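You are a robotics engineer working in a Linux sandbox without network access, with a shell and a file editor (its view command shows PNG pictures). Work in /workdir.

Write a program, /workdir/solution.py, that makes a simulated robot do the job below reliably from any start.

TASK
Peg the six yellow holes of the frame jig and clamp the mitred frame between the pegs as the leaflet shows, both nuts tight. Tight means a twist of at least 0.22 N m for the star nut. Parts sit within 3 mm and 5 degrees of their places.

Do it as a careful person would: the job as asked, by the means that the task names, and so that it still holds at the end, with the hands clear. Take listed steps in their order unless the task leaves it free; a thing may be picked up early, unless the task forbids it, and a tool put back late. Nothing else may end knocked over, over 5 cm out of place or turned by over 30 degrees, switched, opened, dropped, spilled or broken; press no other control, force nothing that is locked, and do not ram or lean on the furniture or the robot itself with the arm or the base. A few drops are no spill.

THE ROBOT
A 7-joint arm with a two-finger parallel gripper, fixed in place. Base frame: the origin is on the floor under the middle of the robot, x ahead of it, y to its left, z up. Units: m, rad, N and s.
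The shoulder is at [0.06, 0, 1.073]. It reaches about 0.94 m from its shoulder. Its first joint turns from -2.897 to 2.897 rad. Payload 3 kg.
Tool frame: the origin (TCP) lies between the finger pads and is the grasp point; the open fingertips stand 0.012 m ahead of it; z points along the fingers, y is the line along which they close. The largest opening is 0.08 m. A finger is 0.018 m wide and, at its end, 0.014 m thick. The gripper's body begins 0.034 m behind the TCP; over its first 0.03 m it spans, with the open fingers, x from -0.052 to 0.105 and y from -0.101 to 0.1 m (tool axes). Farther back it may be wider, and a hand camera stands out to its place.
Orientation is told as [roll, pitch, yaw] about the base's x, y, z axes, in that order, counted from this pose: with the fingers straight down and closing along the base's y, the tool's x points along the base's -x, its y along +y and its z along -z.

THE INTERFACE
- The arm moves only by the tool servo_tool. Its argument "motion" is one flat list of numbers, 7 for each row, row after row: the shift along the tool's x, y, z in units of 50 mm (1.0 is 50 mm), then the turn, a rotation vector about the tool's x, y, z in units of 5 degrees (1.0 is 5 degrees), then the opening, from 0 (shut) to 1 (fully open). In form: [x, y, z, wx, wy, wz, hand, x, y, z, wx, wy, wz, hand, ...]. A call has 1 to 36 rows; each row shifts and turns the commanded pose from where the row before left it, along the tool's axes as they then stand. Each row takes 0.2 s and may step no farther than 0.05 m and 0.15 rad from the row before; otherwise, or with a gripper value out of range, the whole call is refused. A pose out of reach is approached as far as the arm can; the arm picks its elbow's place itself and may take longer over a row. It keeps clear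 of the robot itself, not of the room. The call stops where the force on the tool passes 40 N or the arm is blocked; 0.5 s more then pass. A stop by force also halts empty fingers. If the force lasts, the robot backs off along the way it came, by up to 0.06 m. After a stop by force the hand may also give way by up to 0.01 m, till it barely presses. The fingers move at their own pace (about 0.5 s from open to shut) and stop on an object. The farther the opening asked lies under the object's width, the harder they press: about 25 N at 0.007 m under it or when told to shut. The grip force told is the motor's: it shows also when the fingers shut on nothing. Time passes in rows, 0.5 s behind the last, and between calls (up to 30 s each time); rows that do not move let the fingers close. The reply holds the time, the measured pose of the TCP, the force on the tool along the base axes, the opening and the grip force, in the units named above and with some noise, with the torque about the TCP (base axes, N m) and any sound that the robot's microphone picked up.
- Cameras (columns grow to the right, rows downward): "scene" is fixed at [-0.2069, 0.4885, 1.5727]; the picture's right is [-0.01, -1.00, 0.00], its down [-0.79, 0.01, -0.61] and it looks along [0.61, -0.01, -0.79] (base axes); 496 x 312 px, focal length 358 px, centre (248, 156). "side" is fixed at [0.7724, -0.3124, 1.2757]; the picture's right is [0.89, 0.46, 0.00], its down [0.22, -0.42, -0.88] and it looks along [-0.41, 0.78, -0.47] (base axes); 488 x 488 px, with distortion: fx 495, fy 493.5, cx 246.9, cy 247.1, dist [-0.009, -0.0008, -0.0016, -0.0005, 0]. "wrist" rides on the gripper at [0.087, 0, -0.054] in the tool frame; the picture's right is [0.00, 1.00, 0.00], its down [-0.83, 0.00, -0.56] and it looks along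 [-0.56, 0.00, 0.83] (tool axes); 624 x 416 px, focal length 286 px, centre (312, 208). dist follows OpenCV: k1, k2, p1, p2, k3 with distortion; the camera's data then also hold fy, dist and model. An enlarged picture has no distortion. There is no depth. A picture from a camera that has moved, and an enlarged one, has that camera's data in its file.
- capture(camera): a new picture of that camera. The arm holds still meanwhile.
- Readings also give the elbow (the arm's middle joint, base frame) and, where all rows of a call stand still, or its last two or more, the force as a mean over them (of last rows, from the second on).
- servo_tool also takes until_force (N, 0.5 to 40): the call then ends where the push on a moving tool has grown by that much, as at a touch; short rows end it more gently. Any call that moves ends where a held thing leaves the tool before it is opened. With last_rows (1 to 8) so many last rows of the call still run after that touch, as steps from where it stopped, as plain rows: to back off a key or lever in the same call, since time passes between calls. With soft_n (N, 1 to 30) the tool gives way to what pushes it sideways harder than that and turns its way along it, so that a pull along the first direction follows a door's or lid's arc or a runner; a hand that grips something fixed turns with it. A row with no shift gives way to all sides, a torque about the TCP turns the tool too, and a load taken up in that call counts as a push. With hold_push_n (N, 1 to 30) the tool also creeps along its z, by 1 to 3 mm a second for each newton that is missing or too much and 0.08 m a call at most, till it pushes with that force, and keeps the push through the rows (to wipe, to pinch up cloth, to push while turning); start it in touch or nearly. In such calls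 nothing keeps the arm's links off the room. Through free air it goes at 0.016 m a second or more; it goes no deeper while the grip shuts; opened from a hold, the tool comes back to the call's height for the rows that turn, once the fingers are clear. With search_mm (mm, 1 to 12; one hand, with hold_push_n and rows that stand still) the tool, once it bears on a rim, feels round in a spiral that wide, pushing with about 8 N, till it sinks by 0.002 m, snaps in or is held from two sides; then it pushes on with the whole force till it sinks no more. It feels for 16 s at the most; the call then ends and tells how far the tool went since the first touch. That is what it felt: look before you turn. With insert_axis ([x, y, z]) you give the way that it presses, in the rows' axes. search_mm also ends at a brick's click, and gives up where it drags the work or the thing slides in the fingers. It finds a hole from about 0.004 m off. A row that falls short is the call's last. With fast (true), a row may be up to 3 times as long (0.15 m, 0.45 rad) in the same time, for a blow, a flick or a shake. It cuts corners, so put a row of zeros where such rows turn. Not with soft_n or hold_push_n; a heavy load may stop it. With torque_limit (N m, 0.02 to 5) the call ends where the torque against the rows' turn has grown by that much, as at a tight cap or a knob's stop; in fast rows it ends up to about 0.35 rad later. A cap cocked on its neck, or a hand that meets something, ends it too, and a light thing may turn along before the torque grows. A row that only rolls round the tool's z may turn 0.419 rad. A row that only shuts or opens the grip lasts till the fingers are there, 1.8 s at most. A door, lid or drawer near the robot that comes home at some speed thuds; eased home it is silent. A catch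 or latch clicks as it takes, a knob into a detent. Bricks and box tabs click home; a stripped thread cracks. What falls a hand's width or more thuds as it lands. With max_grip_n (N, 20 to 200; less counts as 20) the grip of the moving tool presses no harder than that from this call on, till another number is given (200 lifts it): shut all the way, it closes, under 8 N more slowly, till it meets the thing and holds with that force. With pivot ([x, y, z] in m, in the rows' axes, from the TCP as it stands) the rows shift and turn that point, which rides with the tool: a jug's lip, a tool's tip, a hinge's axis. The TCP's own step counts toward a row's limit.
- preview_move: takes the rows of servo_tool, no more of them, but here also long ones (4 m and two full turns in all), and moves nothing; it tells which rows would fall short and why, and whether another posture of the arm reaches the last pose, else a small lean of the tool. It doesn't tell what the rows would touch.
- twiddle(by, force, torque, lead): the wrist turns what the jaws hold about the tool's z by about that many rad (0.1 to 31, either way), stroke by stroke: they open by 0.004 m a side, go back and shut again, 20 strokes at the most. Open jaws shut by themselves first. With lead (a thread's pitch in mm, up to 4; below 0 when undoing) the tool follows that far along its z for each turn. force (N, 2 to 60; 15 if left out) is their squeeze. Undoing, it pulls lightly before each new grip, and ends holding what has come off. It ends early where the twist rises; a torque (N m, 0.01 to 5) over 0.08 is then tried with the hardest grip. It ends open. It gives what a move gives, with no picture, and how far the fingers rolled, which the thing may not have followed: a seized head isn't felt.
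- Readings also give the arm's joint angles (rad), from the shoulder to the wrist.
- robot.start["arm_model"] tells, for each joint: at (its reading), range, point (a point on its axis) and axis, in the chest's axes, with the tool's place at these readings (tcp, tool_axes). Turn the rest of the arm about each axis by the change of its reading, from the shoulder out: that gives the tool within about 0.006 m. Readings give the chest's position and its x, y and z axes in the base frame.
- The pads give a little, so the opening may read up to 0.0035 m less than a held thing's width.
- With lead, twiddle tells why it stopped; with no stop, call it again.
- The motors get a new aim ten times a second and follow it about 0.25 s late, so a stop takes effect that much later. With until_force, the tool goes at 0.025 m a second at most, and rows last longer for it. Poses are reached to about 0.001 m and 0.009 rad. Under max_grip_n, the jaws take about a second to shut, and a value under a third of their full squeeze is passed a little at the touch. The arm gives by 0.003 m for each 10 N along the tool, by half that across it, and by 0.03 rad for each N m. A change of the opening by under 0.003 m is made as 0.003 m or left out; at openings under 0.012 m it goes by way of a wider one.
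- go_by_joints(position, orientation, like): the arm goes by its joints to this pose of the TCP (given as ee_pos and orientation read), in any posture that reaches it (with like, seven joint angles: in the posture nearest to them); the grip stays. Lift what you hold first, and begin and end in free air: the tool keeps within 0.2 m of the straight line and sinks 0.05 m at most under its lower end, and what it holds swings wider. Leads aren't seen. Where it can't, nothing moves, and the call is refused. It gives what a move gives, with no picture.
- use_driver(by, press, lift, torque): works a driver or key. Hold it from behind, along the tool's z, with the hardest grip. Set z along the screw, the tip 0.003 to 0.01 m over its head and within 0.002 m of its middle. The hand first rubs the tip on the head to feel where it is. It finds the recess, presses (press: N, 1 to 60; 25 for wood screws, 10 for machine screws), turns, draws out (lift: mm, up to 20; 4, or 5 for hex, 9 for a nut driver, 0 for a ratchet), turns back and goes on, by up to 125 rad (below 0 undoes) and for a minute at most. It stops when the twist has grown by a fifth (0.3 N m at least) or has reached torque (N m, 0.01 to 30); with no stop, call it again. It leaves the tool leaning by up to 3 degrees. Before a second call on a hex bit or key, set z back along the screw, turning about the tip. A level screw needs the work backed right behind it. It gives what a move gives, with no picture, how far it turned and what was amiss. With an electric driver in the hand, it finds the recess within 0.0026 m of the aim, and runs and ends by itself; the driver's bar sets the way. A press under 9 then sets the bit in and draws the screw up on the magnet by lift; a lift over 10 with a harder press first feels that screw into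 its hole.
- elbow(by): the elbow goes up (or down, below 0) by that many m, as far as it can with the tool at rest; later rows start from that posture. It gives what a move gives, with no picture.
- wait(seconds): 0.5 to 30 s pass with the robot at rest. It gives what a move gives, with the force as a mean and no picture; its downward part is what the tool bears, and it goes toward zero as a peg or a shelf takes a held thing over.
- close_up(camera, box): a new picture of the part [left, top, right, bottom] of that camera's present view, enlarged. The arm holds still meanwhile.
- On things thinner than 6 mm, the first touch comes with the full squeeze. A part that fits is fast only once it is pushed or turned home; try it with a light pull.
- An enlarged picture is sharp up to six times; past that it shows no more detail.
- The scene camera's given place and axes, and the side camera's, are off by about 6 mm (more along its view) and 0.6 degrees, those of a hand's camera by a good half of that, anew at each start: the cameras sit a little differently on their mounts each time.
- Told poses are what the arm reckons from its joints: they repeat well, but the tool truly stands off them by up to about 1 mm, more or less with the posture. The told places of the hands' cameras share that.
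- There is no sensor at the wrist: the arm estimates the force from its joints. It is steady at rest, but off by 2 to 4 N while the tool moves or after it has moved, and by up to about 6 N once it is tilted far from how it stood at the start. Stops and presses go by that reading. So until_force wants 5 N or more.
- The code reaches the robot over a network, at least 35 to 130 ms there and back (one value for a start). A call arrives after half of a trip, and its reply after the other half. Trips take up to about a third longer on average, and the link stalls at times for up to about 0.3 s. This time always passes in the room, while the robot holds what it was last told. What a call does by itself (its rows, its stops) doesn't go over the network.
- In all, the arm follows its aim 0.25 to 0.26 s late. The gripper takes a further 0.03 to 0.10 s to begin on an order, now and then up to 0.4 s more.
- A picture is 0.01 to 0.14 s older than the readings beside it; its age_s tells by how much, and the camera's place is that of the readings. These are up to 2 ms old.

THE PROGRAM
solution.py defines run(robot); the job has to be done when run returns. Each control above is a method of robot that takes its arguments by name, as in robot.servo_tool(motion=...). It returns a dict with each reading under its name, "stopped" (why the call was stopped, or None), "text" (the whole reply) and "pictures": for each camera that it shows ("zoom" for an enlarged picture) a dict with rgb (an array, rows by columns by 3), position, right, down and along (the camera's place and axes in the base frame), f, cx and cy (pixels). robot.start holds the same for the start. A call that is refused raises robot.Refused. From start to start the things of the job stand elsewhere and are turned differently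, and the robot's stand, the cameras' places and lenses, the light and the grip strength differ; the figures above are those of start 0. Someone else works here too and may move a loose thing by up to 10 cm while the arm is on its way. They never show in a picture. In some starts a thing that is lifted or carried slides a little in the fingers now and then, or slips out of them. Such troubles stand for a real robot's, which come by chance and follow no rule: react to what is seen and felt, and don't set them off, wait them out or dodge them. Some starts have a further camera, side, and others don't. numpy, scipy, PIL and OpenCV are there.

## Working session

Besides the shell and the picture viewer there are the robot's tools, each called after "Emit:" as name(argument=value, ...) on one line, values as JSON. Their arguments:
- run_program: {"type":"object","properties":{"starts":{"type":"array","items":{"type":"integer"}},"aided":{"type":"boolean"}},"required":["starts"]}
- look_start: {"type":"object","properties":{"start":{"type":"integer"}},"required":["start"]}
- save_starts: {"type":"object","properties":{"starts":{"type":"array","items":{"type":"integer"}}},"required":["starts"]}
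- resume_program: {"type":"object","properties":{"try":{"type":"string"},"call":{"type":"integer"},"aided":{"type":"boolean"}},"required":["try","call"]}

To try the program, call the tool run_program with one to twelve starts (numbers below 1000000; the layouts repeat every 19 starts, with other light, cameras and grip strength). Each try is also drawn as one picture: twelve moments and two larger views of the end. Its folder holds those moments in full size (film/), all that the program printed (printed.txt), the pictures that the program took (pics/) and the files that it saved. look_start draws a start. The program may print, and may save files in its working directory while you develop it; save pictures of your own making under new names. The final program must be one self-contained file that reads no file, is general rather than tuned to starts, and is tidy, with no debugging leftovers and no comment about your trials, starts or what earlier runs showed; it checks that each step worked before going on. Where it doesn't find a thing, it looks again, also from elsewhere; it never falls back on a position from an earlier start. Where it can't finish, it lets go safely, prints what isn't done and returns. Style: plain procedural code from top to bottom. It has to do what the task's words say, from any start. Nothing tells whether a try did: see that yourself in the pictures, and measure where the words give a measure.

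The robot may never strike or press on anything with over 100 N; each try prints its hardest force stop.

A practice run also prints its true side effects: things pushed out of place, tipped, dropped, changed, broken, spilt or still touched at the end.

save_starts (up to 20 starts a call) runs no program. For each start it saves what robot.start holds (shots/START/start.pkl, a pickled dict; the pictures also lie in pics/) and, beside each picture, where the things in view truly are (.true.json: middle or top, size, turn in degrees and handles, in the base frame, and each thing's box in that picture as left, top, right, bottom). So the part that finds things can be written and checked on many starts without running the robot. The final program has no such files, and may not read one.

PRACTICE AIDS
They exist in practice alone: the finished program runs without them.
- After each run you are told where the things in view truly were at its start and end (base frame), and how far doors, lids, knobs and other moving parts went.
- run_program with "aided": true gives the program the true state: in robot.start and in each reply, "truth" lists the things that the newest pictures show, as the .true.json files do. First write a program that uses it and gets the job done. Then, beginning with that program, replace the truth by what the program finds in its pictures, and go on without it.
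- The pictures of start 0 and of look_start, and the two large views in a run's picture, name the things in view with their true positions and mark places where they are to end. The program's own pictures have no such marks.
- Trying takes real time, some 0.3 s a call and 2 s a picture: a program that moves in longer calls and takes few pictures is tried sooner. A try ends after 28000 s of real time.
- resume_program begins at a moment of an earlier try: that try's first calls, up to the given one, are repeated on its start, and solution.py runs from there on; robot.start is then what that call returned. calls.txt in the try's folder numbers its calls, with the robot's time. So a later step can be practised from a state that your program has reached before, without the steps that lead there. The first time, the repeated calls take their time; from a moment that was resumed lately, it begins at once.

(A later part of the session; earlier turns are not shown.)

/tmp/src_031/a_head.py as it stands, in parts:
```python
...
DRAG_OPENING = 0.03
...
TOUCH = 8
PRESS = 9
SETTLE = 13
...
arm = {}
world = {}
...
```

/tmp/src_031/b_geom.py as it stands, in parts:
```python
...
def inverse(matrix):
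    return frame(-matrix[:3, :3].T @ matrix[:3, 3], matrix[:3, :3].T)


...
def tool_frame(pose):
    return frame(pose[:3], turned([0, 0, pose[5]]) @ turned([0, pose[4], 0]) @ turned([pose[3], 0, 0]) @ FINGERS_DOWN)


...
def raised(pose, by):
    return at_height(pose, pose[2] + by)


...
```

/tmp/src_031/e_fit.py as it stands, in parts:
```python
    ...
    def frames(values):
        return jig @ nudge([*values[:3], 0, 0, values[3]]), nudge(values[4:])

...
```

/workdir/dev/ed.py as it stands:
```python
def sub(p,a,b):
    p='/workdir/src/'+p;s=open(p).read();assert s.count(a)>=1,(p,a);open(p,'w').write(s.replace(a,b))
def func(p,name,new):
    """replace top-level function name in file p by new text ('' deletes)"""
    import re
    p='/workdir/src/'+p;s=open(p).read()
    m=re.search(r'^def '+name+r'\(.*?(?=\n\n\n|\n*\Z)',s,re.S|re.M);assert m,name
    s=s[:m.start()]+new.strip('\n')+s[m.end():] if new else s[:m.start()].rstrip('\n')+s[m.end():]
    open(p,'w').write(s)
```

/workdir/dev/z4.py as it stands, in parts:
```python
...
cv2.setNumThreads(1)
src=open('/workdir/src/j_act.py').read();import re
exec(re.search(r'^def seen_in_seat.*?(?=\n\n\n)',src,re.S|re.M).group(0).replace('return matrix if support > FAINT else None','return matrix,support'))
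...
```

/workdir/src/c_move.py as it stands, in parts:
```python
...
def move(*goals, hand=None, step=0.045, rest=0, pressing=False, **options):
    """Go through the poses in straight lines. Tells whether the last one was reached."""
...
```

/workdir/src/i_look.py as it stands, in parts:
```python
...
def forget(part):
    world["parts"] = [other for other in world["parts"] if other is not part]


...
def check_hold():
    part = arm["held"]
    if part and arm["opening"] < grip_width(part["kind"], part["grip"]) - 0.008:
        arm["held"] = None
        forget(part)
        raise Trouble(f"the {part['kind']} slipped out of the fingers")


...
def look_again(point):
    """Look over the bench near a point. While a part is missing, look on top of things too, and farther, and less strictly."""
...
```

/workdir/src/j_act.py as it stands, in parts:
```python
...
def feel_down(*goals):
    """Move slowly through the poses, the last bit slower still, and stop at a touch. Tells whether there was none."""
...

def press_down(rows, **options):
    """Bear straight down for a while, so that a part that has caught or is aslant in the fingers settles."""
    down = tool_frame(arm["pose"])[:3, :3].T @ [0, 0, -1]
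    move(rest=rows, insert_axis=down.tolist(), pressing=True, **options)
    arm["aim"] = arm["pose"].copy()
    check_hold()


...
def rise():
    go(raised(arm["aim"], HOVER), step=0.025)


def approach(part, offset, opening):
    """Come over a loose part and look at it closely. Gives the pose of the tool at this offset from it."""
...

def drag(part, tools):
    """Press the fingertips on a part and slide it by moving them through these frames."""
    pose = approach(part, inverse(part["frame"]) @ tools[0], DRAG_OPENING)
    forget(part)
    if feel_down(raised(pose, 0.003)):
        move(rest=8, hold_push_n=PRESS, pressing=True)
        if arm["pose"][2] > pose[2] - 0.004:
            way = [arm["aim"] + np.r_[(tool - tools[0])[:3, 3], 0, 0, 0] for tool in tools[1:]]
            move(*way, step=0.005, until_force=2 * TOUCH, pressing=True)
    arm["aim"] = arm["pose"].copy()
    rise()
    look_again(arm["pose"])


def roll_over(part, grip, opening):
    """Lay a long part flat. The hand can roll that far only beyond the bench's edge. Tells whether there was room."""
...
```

```bash
cd /workdir; python - <<'P'
exec(open('dev/ed.py').read())
func('j_act.py','drag','''def drag(part, tools):
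    """Press the fingertips on a part and slide it by moving them through these frames."""
    pose = approach(part, inverse(part["frame"]) @ tools[0], DRAG_OPENING)
    forget(part)
    slid = feel_down(raised(pose, 0.003))
    if slid:
        press_down(8, hold_push_n=PRESS)
        way = [arm["aim"] + np.r_[(tool - tools[0])[:3, 3], 0, 0, 0] for tool in tools[1:]]
        slid = arm["pose"][2] > pose[2] - 0.004 and move(*way, step=0.003, hold_push_n=PRESS, insert_axis=downward(), pressing=True)
    if not slid:
        world["knocks"].append(pose)
    arm["aim"] = arm["pose"].copy()
    rise()
    look_again(arm["pose"])
''')
func('j_act.py','press_down','''def downward():
    return (tool_frame(arm["pose"])[:3, :3].T @ [0, 0, -1]).tolist()


def press_down(rows, **options):
    """Bear straight down for a while, so that a part that has caught or is aslant in the fingers settles."""
    move(rest=rows, insert_axis=downward(), pressing=True, **options)
    arm["aim"] = arm["pose"].copy()
    check_hold()
''')
sub('a_head.py','PRESS = 9','PRESS = 7')
P
grep -n "PRESS\b" src/*.py | cut -c1-80; cat dev/do_slips.py; for b in 019 020 021 022 023 024 025 031; do echo $b $(ls -d runs/${b}_* 2>/dev/null | wc -l); grep -H -B3 "TROUBLE.*slipped" runs/${b}_*/log.txt 2>/dev/null | grep -E "left the tool|TROUBLE" | sed -E 's/runs\/(.*)\/log.txt.\[([0-9]+) t[0-9]+\] +/\1 \2 /; s/ F \[.*stopped in row ([0-9]+).*/ row \1/' | cut -c1-110 | paste - - | awk '{$1=$1};1' | cut -c1-170; done
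```

```text
src/a_head.py:66:PRESS = 7
src/j_act.py:116:        press_down(8, hold_push_n=PRESS)
src/j_act.py:118:        slid = arm["pose"][2] > pose[2] - 0.004 and move(*way, 
_rng=np.random.default_rng(int(arm['robot'].start['pictures']['scene']['rgb'].sum())+DEV.get('seed',0))
_todo=list(_rng.choice(DEV.get('slots',['peg3','peg1','long tube2','long tube1','short tube2','short tube1','bridge2','bridge1','nut2','nut1']),DEV.get('slips',3),replace=False))
_log('SLIPS',[str(s) for s in _todo])
_seat=seat
def seat(p):
    k=p['kind'];slot=f'{k}{len(free_seats(k))}'
    if slot in _todo:
        _todo.remove(slot)
        goal=tool_pose(world['jig']@best_seat(k,p['grip'],height_maps())[2]@p['grip'])
        a=arm['aim'].copy();goal[2]=a[2]=max(goal[2]+0.05,0.78+0.09)
        d=np.linalg.norm((goal-a)[:2]);share=1-min(0.85,_rng.uniform(0.03,0.14)/d)
        go(a);go(a+(goal-a)*share)
        move(a+(goal-a)*(share+0.03/d),hand=0.07,rest=2);_log('DROPPED',k,_rel(tool_frame(arm['pose'])));set_fingers(0);check_hold()
    _seat(p)
if _rng.random()<DEV.get('nutfail',0):
    _tw=twiddle
    def twiddle(**o):
        r=_tw(**o)
        if not DEV.get('failed'): DEV['failed']=1;_log('FAKED JAM');return r[0],3
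        return r
019 1
020 10
020_start11 22 servo 3 [0.3291, 0.5896, 0.8339] [-0.003, -0.002, 1.571] row 3 020_start11 23 TROUBLE the peg slipped out of the fingers
020_start5 66 servo 3 [0.3319, 0.5216, 0.8359] [0.002, -0.002, 1.569] row 3 020_start5 67 TROUBLE the peg slipped out of the fingers
020_start5 336 servo 3 [0.6048, 0.2592, 0.8085] [0.0, 0.117, 1.562] row 3 020_start5 337 TROUBLE the short tube slipped out of the fingers
020_start6 22 servo 3 [0.3618, 0.622, 0.836] [-0.001, -0.002, 1.569] row 3 020_start6 23 TROUBLE the peg slipped out of the fingers
020_start6 134 servo 3 [0.2863, 0.7161, 0.8069] [-0.002, -0.002, 0.726] row 3 020_start6 135 TROUBLE the long tube slipped out of the fingers
020_start8 22 servo 3 [0.2948, 0.4839, 0.8351] [-0.003, -0.002, 1.571] row 3 020_start8 23 TROUBLE the peg slipped out of the fingers
020_start8 117 servo 3 [0.3175, 0.6036, 0.8064] [0.0, -0.002, 0.854] row 3 020_start8 118 TROUBLE the long tube slipped out of the fingers
021 5
022 1
023 1
024 12
024_start14 146 servo 3 [0.447, 0.1592, 0.8087] [0.002, -0.12, 1.597] row 3 024_start14 147 TROUBLE the short tube slipped out of the fingers
024_start14 190 servo 3 [0.3793, -0.0691, 0.8085] [0.002, 0.002, 0.949] row 3 024_start14 191 TROUBLE the short tube slipped out of the fingers
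024_start17 102 servo 17 [0.3799, 0.5701, 0.8688] [-0.002, 0.002, 1.384] row 7 024_start17 103 TROUBLE the long tube slipped out of the fingers
024_start18 177 servo 18 [0.7212, 0.2368, 0.855] [0.003, -0.002, 0.449] row 7 024_start18 178 TROUBLE the long tube slipped out of the fingers
024_start5 211 servo 8 [0.6177, 0.378, 0.863] [0.002, -0.002, -0.482] row 6 024_start5 212 TROUBLE the nut slipped out of the fingers
024_start7 50 servo 3 [0.2945, 0.484, 0.8353] [0.002, -0.002, 1.573] row 3 024_start7 51 TROUBLE the peg slipped out of the fingers
024_start7 165 servo 3 [0.2801, 0.324, 0.8081] [0.002, 0.248, 2.264] row 3 024_start7 166 TROUBLE the short tube slipped out of the fingers
024_start7 178 servo 3 [0.3141, 0.2854, 0.8093] [0.004, -0.246, 2.206] row 3 024_start7 179 TROUBLE the short tube slipped out of the fingers
025 12
025_start11 50 servo 3 [0.3289, 0.5902, 0.8353] [0.0, 0.007, 1.567] row 3 025_start11 51 TROUBLE the peg slipped out of the fingers
025_start11 176 servo 3 [0.2767, 0.3802, 0.809] [-0.002, 0.117, -0.483] row 3 025_start11 177 TROUBLE the short tube slipped out of the fingers
025_start3 61 servo 3 [0.3991, 0.5874, 0.8346] [0.0, -0.002, 1.571] row 3 025_start3 62 TROUBLE the peg slipped out of the fingers
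025_start4 123 servo 3 [0.267, 0.6139, 0.8081] [-0.002, -0.121, 1.002] row 3 025_start4 124 TROUBLE the long tube slipped out of the fingers
031 12
031_start25 210 servo 3 [0.7429, 0.2747, 0.8077] [0.0, 0.246, -0.581] row 3 031_start25 211 TROUBLE the bridge slipped out of the fingers
031_start30 159 servo 3 [0.1235, 0.5602, 0.8069] [0.001, -0.126, -0.04] row 3 031_start30 160 TROUBLE the short tube slipped out of the fingers
031_start32 160 servo 3 [0.1097, 0.5858, 0.8097] [-0.002, -0.122, -2.417] row 3 031_start32 161 TROUBLE the short tube slipped out of the fingers
031_start32 182 servo 33 [0.1951, 0.546, 0.8565] [-0.002, -0.002, 1.498] row 11 031_start32 183 TROUBLE the short tube slipped out of the fingers
```

```bash
cd /workdir; cat sm.sh; grep -E "DROPPED|TROUBLE|FALLEN|FOUND|PICK|PUT|FAKED" runs/030_start1/log.txt | awk '/DROPPED nut/{p=1} p' | cut -c1-150 | head -48
```

```text
#!/bin/bash
# sm.sh run pattern : filtered summary for each start of a batch
for d in runs/$1*; do echo "== $d"; grep -v "     " $d/log.txt | grep -E "$2" | cut -c1-${3:-150}; done
[406 t868] DROPPED nut (76.7 -21 102.1 -174.4 43.9 0)
[407 t869] TROUBLE the nut slipped out of the fingers
[423 t900] FALLEN nut 5 0.63 (-39.2 -0.1 54.4 22.1 176.4 -1) -1.0 true [-0.5 -0.4 -8.3] tilt 0 6s
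[453 t958] FALLEN nut 5 0.61 (-48 75 23.9 -90.4 146.2 -4.5) -0.99 true [-47.5 -59.8  22.2] tilt 0 6s
[484 t1014] FALLEN nut 5 0.61 (-100.7 24.7 23 -0.1 -177.5 1.9) -1.0 true [ 25.3 -61.5  23.1] tilt 0 6s
[515 t1071] FALLEN nut 5 0.57 (101.2 -23.9 23.3 -159.1 73.2 -0.9) -1.0 true [-82.9 115.7  22.8] tilt 0 6s
[521 t1087] PICK nut (-100.7 24.7 23 -0.1 -177.5 1.9) grip (0.5 -0.1 -5.8 159.4 0.9 81.3) 0.04727395518655033
[529 t1101] TROUBLE the fingers did not close on the nut
[545 t1132] FALLEN nut 5 0.56 (-101.9 24.6 23.6 169.4 -48.2 -12.7) -0.99 true [ 26.3 -62.2  22.5] tilt 0 5s
[545 t1132] FOUND nut (313.1 -88.2 -29 178.2 25.3 0) -1.0 true [-207.2   66.1   -0.9] tilt 180
[551 t1150] PICK nut (313.1 -88.2 -29 178.2 25.3 0) grip (0 0 -4 180 0 0) 0.04700985648593651
[559 t1161] TROUBLE the nut is not where it was
[575 t1192] FALLEN nut 5 0.58 (406.2 2.3 -27 -27.1 55.7 31.2) 0.48 true [-337.   68.   -3.] tilt 180 6s
[605 t1250] FALLEN nut 5 0.62 (-48.2 75.3 23.4 -89.8 148 -3.6) -0.99 true [-47.6 -60.1  22.7] tilt 0 5s
[635 t1305] FALLEN nut 5 0.54 (-101.2 25.6 23.3 107.3 -143.5 -10.6) -0.99 true [ 25.  -62.5  22.7] tilt 0 5s
[665 t1361] FALLEN nut 5 0.57 (101.4 -23.7 23.2 -1.9 176.7 8.4) -0.99 true [-83.2 115.7  22.8] tilt 0 6s
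[671 t1377] PICK nut (-48.2 75.3 23.4 -89.8 148 -3.6) grip (-0.8 -0.5 -4.6 160.1 -41.1 27.9) 0.0512915664763153
[676 t1389] TROUBLE the fingers came down on something at the nut
[689 t1410] PICK nut (-47.9 75.4 23.4 -89.8 148 -3.6) grip (-0.6 -0.2 -2.1 -46.1 -170.6 10.2) 0.05129156647604242
[697 t1421] TROUBLE the fingers did not close on the nut
[713 t1451] FALLEN nut 5 0.56 (49.5 76 24.1 -102.2 145.6 8.1) -1.0 true [-117.1    8.5   21.9] tilt 0 6s
[744 t1510] FALLEN nut 5 0.59 (49.7 -75 22.9 -14.3 -175.5 2) -1.0 true [-10.4 115.4  23.1] tilt 0 6s
[774 t1564] FALLEN nut 5 0.52 (-136.8 -10.1 -19.2 -0.9 87.7 -1.4) 0.04 true [ 75.5 -62.5  65.2] tilt 0 5s
[805 t1623] FALLEN nut 5 0.56 (101.3 -23.9 23.7 -156.9 75.6 -0.5) -0.99 true [-83.  115.8  22.3] tilt 0 5s
[811 t1638] PICK nut (49.7 -75 22.9 -14.3 -175.5 2) grip (0.6 -0.1 -4.8 -137.3 -106.4 -20.3) 0.04367769711056625
[819 t1649] TROUBLE the fingers did not close on the nut
[835 t1678] FALLEN nut 5 1.0 (119.3 -187.5 -30.3 -13.6 -178.1 -2.5) -1.0 true [-0.  -0.9  0.4] tilt 180 6s
[841 t1694] TROUBLE there is no way to grip a nut
```

```bash
cd /workdir; for s in 4 23 3; do echo == $s; grep -E "DROPPED|TROUBLE|FALLEN|FOUND|PICK|PUT|FAKED" runs/030_start$s/log.txt | awk '/DROPPED/{p=1} p' | grep -E -A7 "DROPPED" | cut -c1-130 | head -30; done; cat dev/z5.py dev/z6.py; python dev/z5.py 030_start4 030_start23 030_start3
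```

```text
== 4
[94 t131] DROPPED peg (-50.7 -42.2 90 -166 69.4 -0.1)
[95 t132] TROUBLE the peg slipped out of the fingers
[111 t163] FALLEN peg 5 0.7 (-40.1 -48.9 12.7 11.5 86.4 -12.3) 0.05 true [-0.9 -0.3  0. ] tilt 90 6s
[111 t163] FOUND peg (291.6 -147.8 -8 0 0 0) 1.0 true [-49.  222.4  15.7] tilt 0
[111 t163] PICK peg (291.6 -147.8 -8 0 0 0) grip (0 0 13 0 0 0) 0.041
[120 t183] TROUBLE the peg is not where it was
[136 t214] FALLEN peg 5 0.56 (274.8 -96.4 -23.2 -109.4 33.7 106.5) -0.03 true [-73.5 174.2  30.9] tilt 0 5s
[167 t274] FALLEN peg 5 0.66 (-39.9 -48.9 12.5 11.9 88.8 -11.2) 0.01 true [-1.  -0.3  0.2] tilt 90 5s
== 23
[137 t216] DROPPED long tube (-7.2 58.8 90 179.9 0.3 0.2)
[138 t218] TROUBLE the long tube slipped out of the fingers
[154 t251] FALLEN long tube 5 0.85 (-29.5 79 42.4 -0.7 0 -179.8) 1.0 true [ 0.5 -0.2  1.5] tilt 0 16s
[154 t251] PICK long tube (-29.5 79 42.4 -0.7 0 -179.8) grip (0 0 7 0 0 180) 0.03600000000000002
[161 t276] PUT long tube (-200 175 -30 0 0 0)
[175 t300] PICK long tube (-200 175 -30 0 0 0) grip (0 0 7 0 0 180) 0.03600000000000002
[197 t337] PICK short tube (-77.2 -158.4 -30 0 0 -36.2) grip (20 0 9 10.8 0 179.7) 0.03600000000000001
[215 t367] PICK short tube (-294.1 -98.4 -30.2 0 0 -174.2) grip (20 0 9 0 6.9 0) 0.036000000000000004
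--
[261 t441] DROPPED bridge (56.1 -22.9 90.1 127.5 -127 0.6)
[262 t442] TROUBLE the bridge slipped out of the fingers
[278 t471] FALLEN bridge 5 0.91 (74.9 -33.2 27 -0.2 0.2 90.8) 1.0 true [ 1.  -0.1  0.9] tilt 0 12s
[278 t471] PICK bridge (74.9 -33.2 27 -0.2 0.2 90.8) grip (-16 0 7 0 0 0) 0.038
[285 t495] PUT bridge (100 -150 -32 0 0 180)
[297 t516] PICK bridge (100 -150 -32 0 0 180) grip (-12 0 8 -10.8 0 179.7) 0.032000000000000015
[316 t542] PICK nut (200 61.9 -29.1 0 0 -0.6) grip (0 0 5 0 0 60) 0.04700985648593498
[325 t555] DROPPED nut (-31.3 2 101.1 -48.2 173.4 -0.2)
[326 t556] TROUBLE the nut slipped out of the fingers
[342 t588] FALLEN nut 5 0.83 (-4.5 8.3 11.2 -2.7 0.4 153.8) 1.0 true [ 0.8  0.4 -0.3] tilt 0 6s
[348 t603] TROUBLE there is no way to grip a nut
[364 t635] FALLEN nut 5 0.79 (-4.5 8.8 10.8 2.1 3.5 -146) 1.0 true [0.4 0.1 0.1] tilt 0 6s
[370 t650] TROUBLE there is no way to grip a nut
[386 t683] FALLEN nut 5 0.71 (-4.6 8.7 11.2 -0.2 0.3 -84.8) 1.0 true [ 0.6  0.1 -0.3] tilt 0 5s
[416 t742] FALLEN nut 5 0.73 (-4.5 8.6 11 0.1 0 154.8) 1.0 true [0.6 0.2 0. ] tilt 0 5s
== 3
[83 t126] DROPPED peg (8.6 -46.2 91.8 90.1 -155.9 0)
[84 t127] TROUBLE the peg slipped out of the fingers
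[100 t158] FALLEN peg 5 0.87 (-16.8 -51.3 25.5 -0.1 -0.2 0) 1.0 true [-1.6  1.   1.3] tilt 0 6s
[100 t158] PICK peg (-16.8 -51.3 25.5 -0.1 -0.2 0) grip (0 0 13 0 0 0) 0.041
[114 t181] PICK peg (-195.5 -140.4 -8.1 0 0 0) grip (0 0 13 0 0 15) 0.04100000000000001
[128 t216] PICK peg (-195.1 4 -8.5 0 0 0) grip (0 0 13 0 0 15) 0.04100000000000001
[137 t227] DROPPED peg (-18.9 -53 90.2 23.7 -178.3 0)
[138 t228] TROUBLE the peg slipped out of the fingers
[154 t260] FALLEN peg 5 0.8 (-43.5 -45.1 25.1 -0.8 0.6 144) 1.0 true [-1.1  1.6  1.8] tilt 0 5s
[154 t260] PICK peg (-43.5 -45.1 25.1 -0.8 0.6 144) grip (0 0 13 0 0 -90) 0.041
[169 t287] PICK long tube (-254.6 73.8 -30.8 0 0 92.9) grip (0 0 7 0 0 0) 0.036000000000000004
[185 t313] PICK long tube (-355 -9.7 -30.8 0 0 -89.2) grip (-8 0 7 10.8 0 179.7) 0.03600000000000002
[209 t349] PICK short tube (-277.5 -104.3 -30.8 0 0 58.5) grip (20 0 9 0 6.9 0) 0.036000000000000004
[227 t378] PICK short tube (-73.1 -155 -31.1 0 0 23.3) grip (-8 0 9 0 0 0) 0.036000000000000004
--
[307 t527] DROPPED bridge (-1.9 40.7 90.6 -150.8 -98.2 0.1)
[308 t528] TROUBLE the bridge slipped out of the fingers
[325 t562] FALLEN bridge 5 0.96 (-10.4 157.9 -13.4 -17.7 13.4 104.7) 0.94 true [-2.4  1.9  2.3] tilt 20 13s
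[325 t562] PICK bridge (-10.4 157.9 -13.4 -17.7 13.4 104.7) grip (0 0 8.9 0 -14.3 0) 0.038
[332 t588] PUT bridge (-125 175 -32 0 0 180)
[345 t608] PICK bridge (-125 175 -32 0 0 180) grip (0 0 7 0 0 0) 0.038
[364 t637] PICK nut (192.1 2.5 -28.6 0 0 39.8) grip (0 0 5 0 0 120) 0.047009856485934975
[377 t828] FAKED JAM
from lib import *
ims=[]
for run in sys.argv[1:]:
    RR=records(run);S=records(run,'states')[-2];enter(S)
    p=[p for p in world['parts'] if p['astray']] or [min([p for p in world['parts'] if p['seat'] is None],key=lambda p:np.linalg.norm(p['frame'][:3,3]-world['jig'][:3,3]))]
    p=p[0];print(run,p['kind'],p['astray'],v6(inverse(world['jig'])@p['frame']))
    for r in RR[-3:]:
        v=enter(r);u=project(v,p['frame'][:3,3]);ims.append(overlay(v,[(p['kind'],p['frame'])],2,(u[0],u[1],100)))
save('/tmp/a.png',tile(ims,3))
from lib import *
for run in sys.argv[1:]:
    S=records(run,'states')[-2];enter(S)
    p=[p for p in world['parts'] if p['astray']][0]
    if p['kind'] not in ROUND: p['frame']=squared(p['kind'],p['frame'])
    t=time.time();print(run,p['kind'],v6(inverse(world['jig'])@p['frame']),[ (round(c,2),g is not None and v6(g@frame([0,0,0],FINGERS_DOWN)),o) for c,g,o in (best_grip(p,height_maps(p),s) for s in (True,False))],time.time()-t)
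030_start4 peg True [155.8 -80.2 -21.6 -70.6  71.9  67.1]
030_start23 nut True [-100.5   23.7   22.6  -16.6 -177.5   11.8]
030_start3 nut True [-14.2 -13.4  13.2  20.3  43.8 -19.6]
```

View /tmp/a.png

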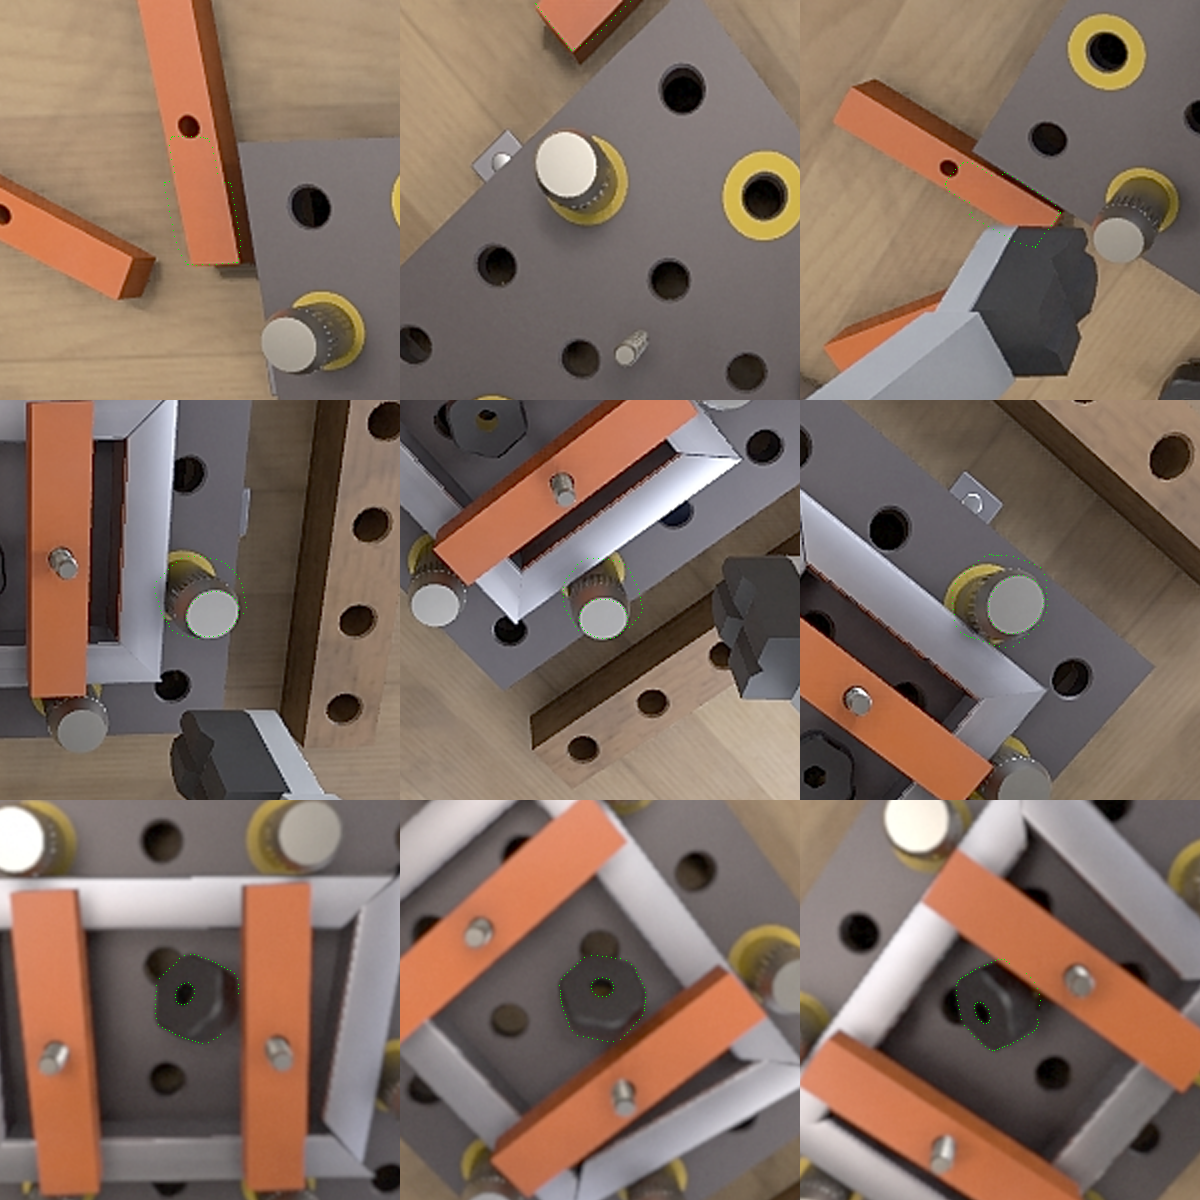

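```bash
cd /workdir; python - <<'P'
import re,glob,numpy as np,collections
D=collections.defaultdict(list)
for f in sorted(glob.glob('runs/031*/log.txt')):
    for l in open(f):
        r=re.search(r'CHECK (\D+) (\d) (\w+) \((.*?)\)',l)
        if r: D[r.group(1)].append([float(x) for x in r.group(4).split()]+[r.group(3)=='True'])
        elif 'CHECK' in l: print(f,l[:100].strip())
for k,v in D.items():
    v=np.array(v);print(k,len(v),'false',(v[:,6]==0).sum(),'xy',np.percentile(np.abs(v[:,0]),[50,95,100]),np.percentile(np.abs(v[:,1]),[50,95,100]),'yaw',np.percentile(np.abs(v[:,5]),[50,95,100]))
P
grep -E "DROPPED|TROUBLE|CHECK|FALLEN|PICK" runs/030_start12/log.txt | awk '/DROPPED short/{p=1} p' | cut -c1-140 | head -24; cat src/f_shape.py | head -70
```

```text
peg 138 false 0 xy [0.2 0.5 0.8] [0.2 0.5 0.7] yaw [0. 0. 0.]
long tube 104 false 0 xy [0.   1.57 2.2 ] [0.3 0.9 1.1] yaw [0.2 0.7 1.5]
short tube 73 false 0 xy [0. 0. 0.] [0.5 1.4 1.7] yaw [0.3  1.04 2.1 ]
bridge 66 false 0 xy [0.4 0.9 1.1] [0.4 0.7 0.9] yaw [0.1 0.3 0.4]
nut 22 false 0 xy [0.3   0.695 0.7  ] [0.25 0.79 0.8 ] yaw [13.55 16.77 16.8 ]
[148 t217] DROPPED short tube (10.3 4.6 89.9 127.3 -127.2 0.4)
[149 t218] TROUBLE the short tube slipped out of the fingers
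[165 t248] FALLEN short tube 5 0.93 (33.4 -12.7 21 -17.5 6.8 136.3) 0.97 true [-0.9 -0.2  1. ] tilt 19 16s
[165 t248] PICK short tube (33.4 -12.7 21 -17.5 6.8 136.3) grip (24 0 9 0 0 0) 0.036000000000000004
[184 t295] CHECK long tube 0 True (1.8 0.6 0 0 0 -0.1) [np.float64(0.37), np.float64(0.38)] true [ 3.4  3.1 -0.4] tilt 0
[184 t295] CHECK long tube 1 False False [np.float64(0.33), np.float64(0.44)] true [-2.7 -4.1 -0.3] tilt 0
[190 t304] CHECK long tube 1 True (1.5 0.3 0 0 0 0.6) [np.float64(0.32), np.float64(0.32)] true [-2.7 -4.1 -0.3] tilt 0
[190 t304] PICK short tube (175 -150 -30 0 0 180) grip (20 0 9 10.8 0 179.7) 0.03600000000000001
[208 t334] TROUBLE the short tube would not go into its place
[227 t364] CHECK long tube 0 True (1.5 0.1 0 0 0 0.5) [np.float64(0.39), np.float64(0.48)] true [ 3.4  2.1 -0.4] tilt 0
[227 t364] CHECK long tube 1 True (1 1.8 -0.1 0 0 0.9) [np.float64(0.37), np.float64(0.41)] true [-2.7 -3.1 -0.3] tilt 0
[227 t364] PICK short tube (-99.2 150.9 -30.2 0 0 -179.7) grip (20 0 9 0 6.9 0) 0.036000000000000004
[246 t398] TROUBLE the short tube would not go into its place
[265 t427] CHECK long tube 0 True (2.1 -0.1 0 0 0 0.3) [np.float64(0.37), np.float64(0.42)] true [ 3.4  2.1 -0.4] tilt 0
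[265 t427] CHECK long tube 1 True (0.2 3.6 -0.6 0 0 2.5) [np.float64(0.43), np.float64(0.28)] true [-2.7 -2.1 -0.3] tilt 0
[265 t427] PICK short tube (-76.2 -174.3 -30.2 0 0 179.3) grip (20 0 9 0 6.9 0) 0.036000000000000004
[283 t460] TROUBLE the short tube would not go into its place
[301 t488] CHECK long tube 0 True (1.6 0.2 0 0 0 0.5) [np.float64(0.35), np.float64(0.42)] true [ 2.4  2.1 -0.4] tilt 0
[301 t488] CHECK long tube 1 True (0.4 3 -0.6 0 0 3.1) [np.float64(0.68), np.float64(0.63)] true [-1.7 -2.1 -0.3] tilt 0
[301 t488] PICK short tube (248.9 124.8 -30.2 0 0 135) grip (20 0 9 0 6.9 0) 0.036000000000000004
[319 t519] TROUBLE the short tube would not go into its place
[337 t548] CHECK long tube 0 True (1.5 0.6 0 0 0 0.5) [np.float64(0.38), np.float64(0.53)] true [ 2.4  2.1 -0.4] tilt 0
[337 t548] CHECK long tube 1 True (0.6 3 -0.7 0 0 3) [np.float64(0.79), np.float64(0.29)] true [-1.7 -2.1 -0.3] tilt 0
[337 t548] PICK short tube (248.3 125.4 -30 0 0 134.9) grip (20 0 9 0 6.9 0) 0.036000000000000004


# ---------------------------------------------------------------- the parts' shapes
# A shape is a few convex solids, and marks: edges on its faces, each with the way that its face looks.
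# A tube is known by its marks alone, the other parts by their outline too.

def polygon_edges(corners, side=0):
    return np.concatenate([line_edges(a, b, side) for a, b in zip(corners, np.roll(corners, -1, 0))])


def tube_shape(length):
    def corner(end, y, z):
        return [end * (length / 2 - 0.01 - y), y, z]

    ring = (-1, -1), (1, -1), (1, 1), (-1, 1)
    marks = []
    for sign in (-1, 1):
        marks += [([0, 0, sign], polygon_edges([corner(end, 0.0095 * y, 0.0098 * sign) for end, y in ring])),
                  ([0, sign, 0], polygon_edges([corner(end, 0.0098 * sign, 0.0095 * z) for end, z in ring])),
                  ([0.7 * sign, 0.7, 0], polygon_edges([corner(sign, 0.008 * y, 0.008 * z * sign) for y, z in ring], -1)[::2])]
    points = box_surface((-length / 2, length / 2), (-0.01, 0.01), (-0.01, 0.01))
    points[:, 0] *= 1 - (0.02 + 2 * points[:, 1]) / length
    return dict(solids=[np.array([corner(end, 0.01 * y, 0.01 * z) for end in (-1, 1) for y, z in ring])], marks=marks,
                points=points, width=0.020, height=0.020, length=length, span=length / 2 - 0.026, colour="grey", count=2)


def bridge_shape():
    marks = [([0, 0, z], circle_edges(0.0048, 0.008 * z, -1, 24)) for z in (-1, 1)]
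    marks += [([0, 0, z], line_edges([0.058 * end, -0.011, 0.008 * z], [0.058 * end, 0.011, 0.008 * z], spacing=0.001))
              for end in (-1, 1) for z in (-1, 1)]
    extent = (-0.058, 0.058), (-0.011, 0.011), (-0.008, 0.008)
    return dict(solids=[box_corners(*extent)], marks=marks, points=box_surface(*extent),
                width=0.022, height=0.016, length=0.116, span=0.044, colour="orange", count=2)


def peg_shape():
    body = np.r_[circle(0.0125, -0.008, 24), circle(0.0125, 0.018, 24), circle(0.01, 0.026, 24)]
    shank = np.r_[circle(0.0079, -0.008, 24), circle(0.0079, -0.024, 24), circle(0.0065, -0.026, 24)]
    marks = [([0, 0, 1], circle_edges(0.01, 0.026, 0)), ([0, 0, -1], circle_edges(0.0065, -0.026, 0, 24))]
    return dict(solids=[body, shank], marks=marks, points=np.r_[body, shank],
                width=0.025, height=0.052, length=0.025, span=0, colour="grey", count=6)


def nut_shape():
    def lobes(z, inset):
        radius = 0.016 - inset + 0.001 * np.cos(np.arange(36) * math.pi / 3)
        return circle(1, z, 36) * np.c_[radius, radius, np.ones(36)]

    head = np.r_[lobes(-0.003, 0), lobes(0.0095, 0), lobes(0.011, 0.0015)]
    hub = np.r_[circle(0.01, -0.003, 24), circle(0.01, -0.011, 24)]
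    marks = [([0, 0, 1], circle_edges(0.0044, 0.011, -1, 18)), ([0, 0, -1], circle_edges(0.01, -0.011, 0))]
    return dict(solids=[head, hub], marks=marks, points=np.r_[head, hub],
                width=0.031, height=0.022, length=0.034, span=0, colour="grey", count=2)


SHAPES = {"peg": peg_shape(), "long tube": tube_shape(0.174), "short tube": tube_shape(0.124),
          "bridge": bridge_shape(), "nut": nut_shape()}


def solids_of(kind, matrix):
    return [apply(matrix, solid) for solid in SHAPES[kind]["solids"]]


def edges_of(kind):
    """The function that gives the edge samples of this kind of part in a view."""
    def visible(view, matrix):
        shape = SHAPES[kind]
        eye = apply(inverse(matrix), view["camera"][:3, 3])
        edges = [mark for normal, mark in shape["marks"] if unit(eye - mark[:, :3].mean(0)) @ normal > 0.25]
        if "tube" in kind and edges:
```

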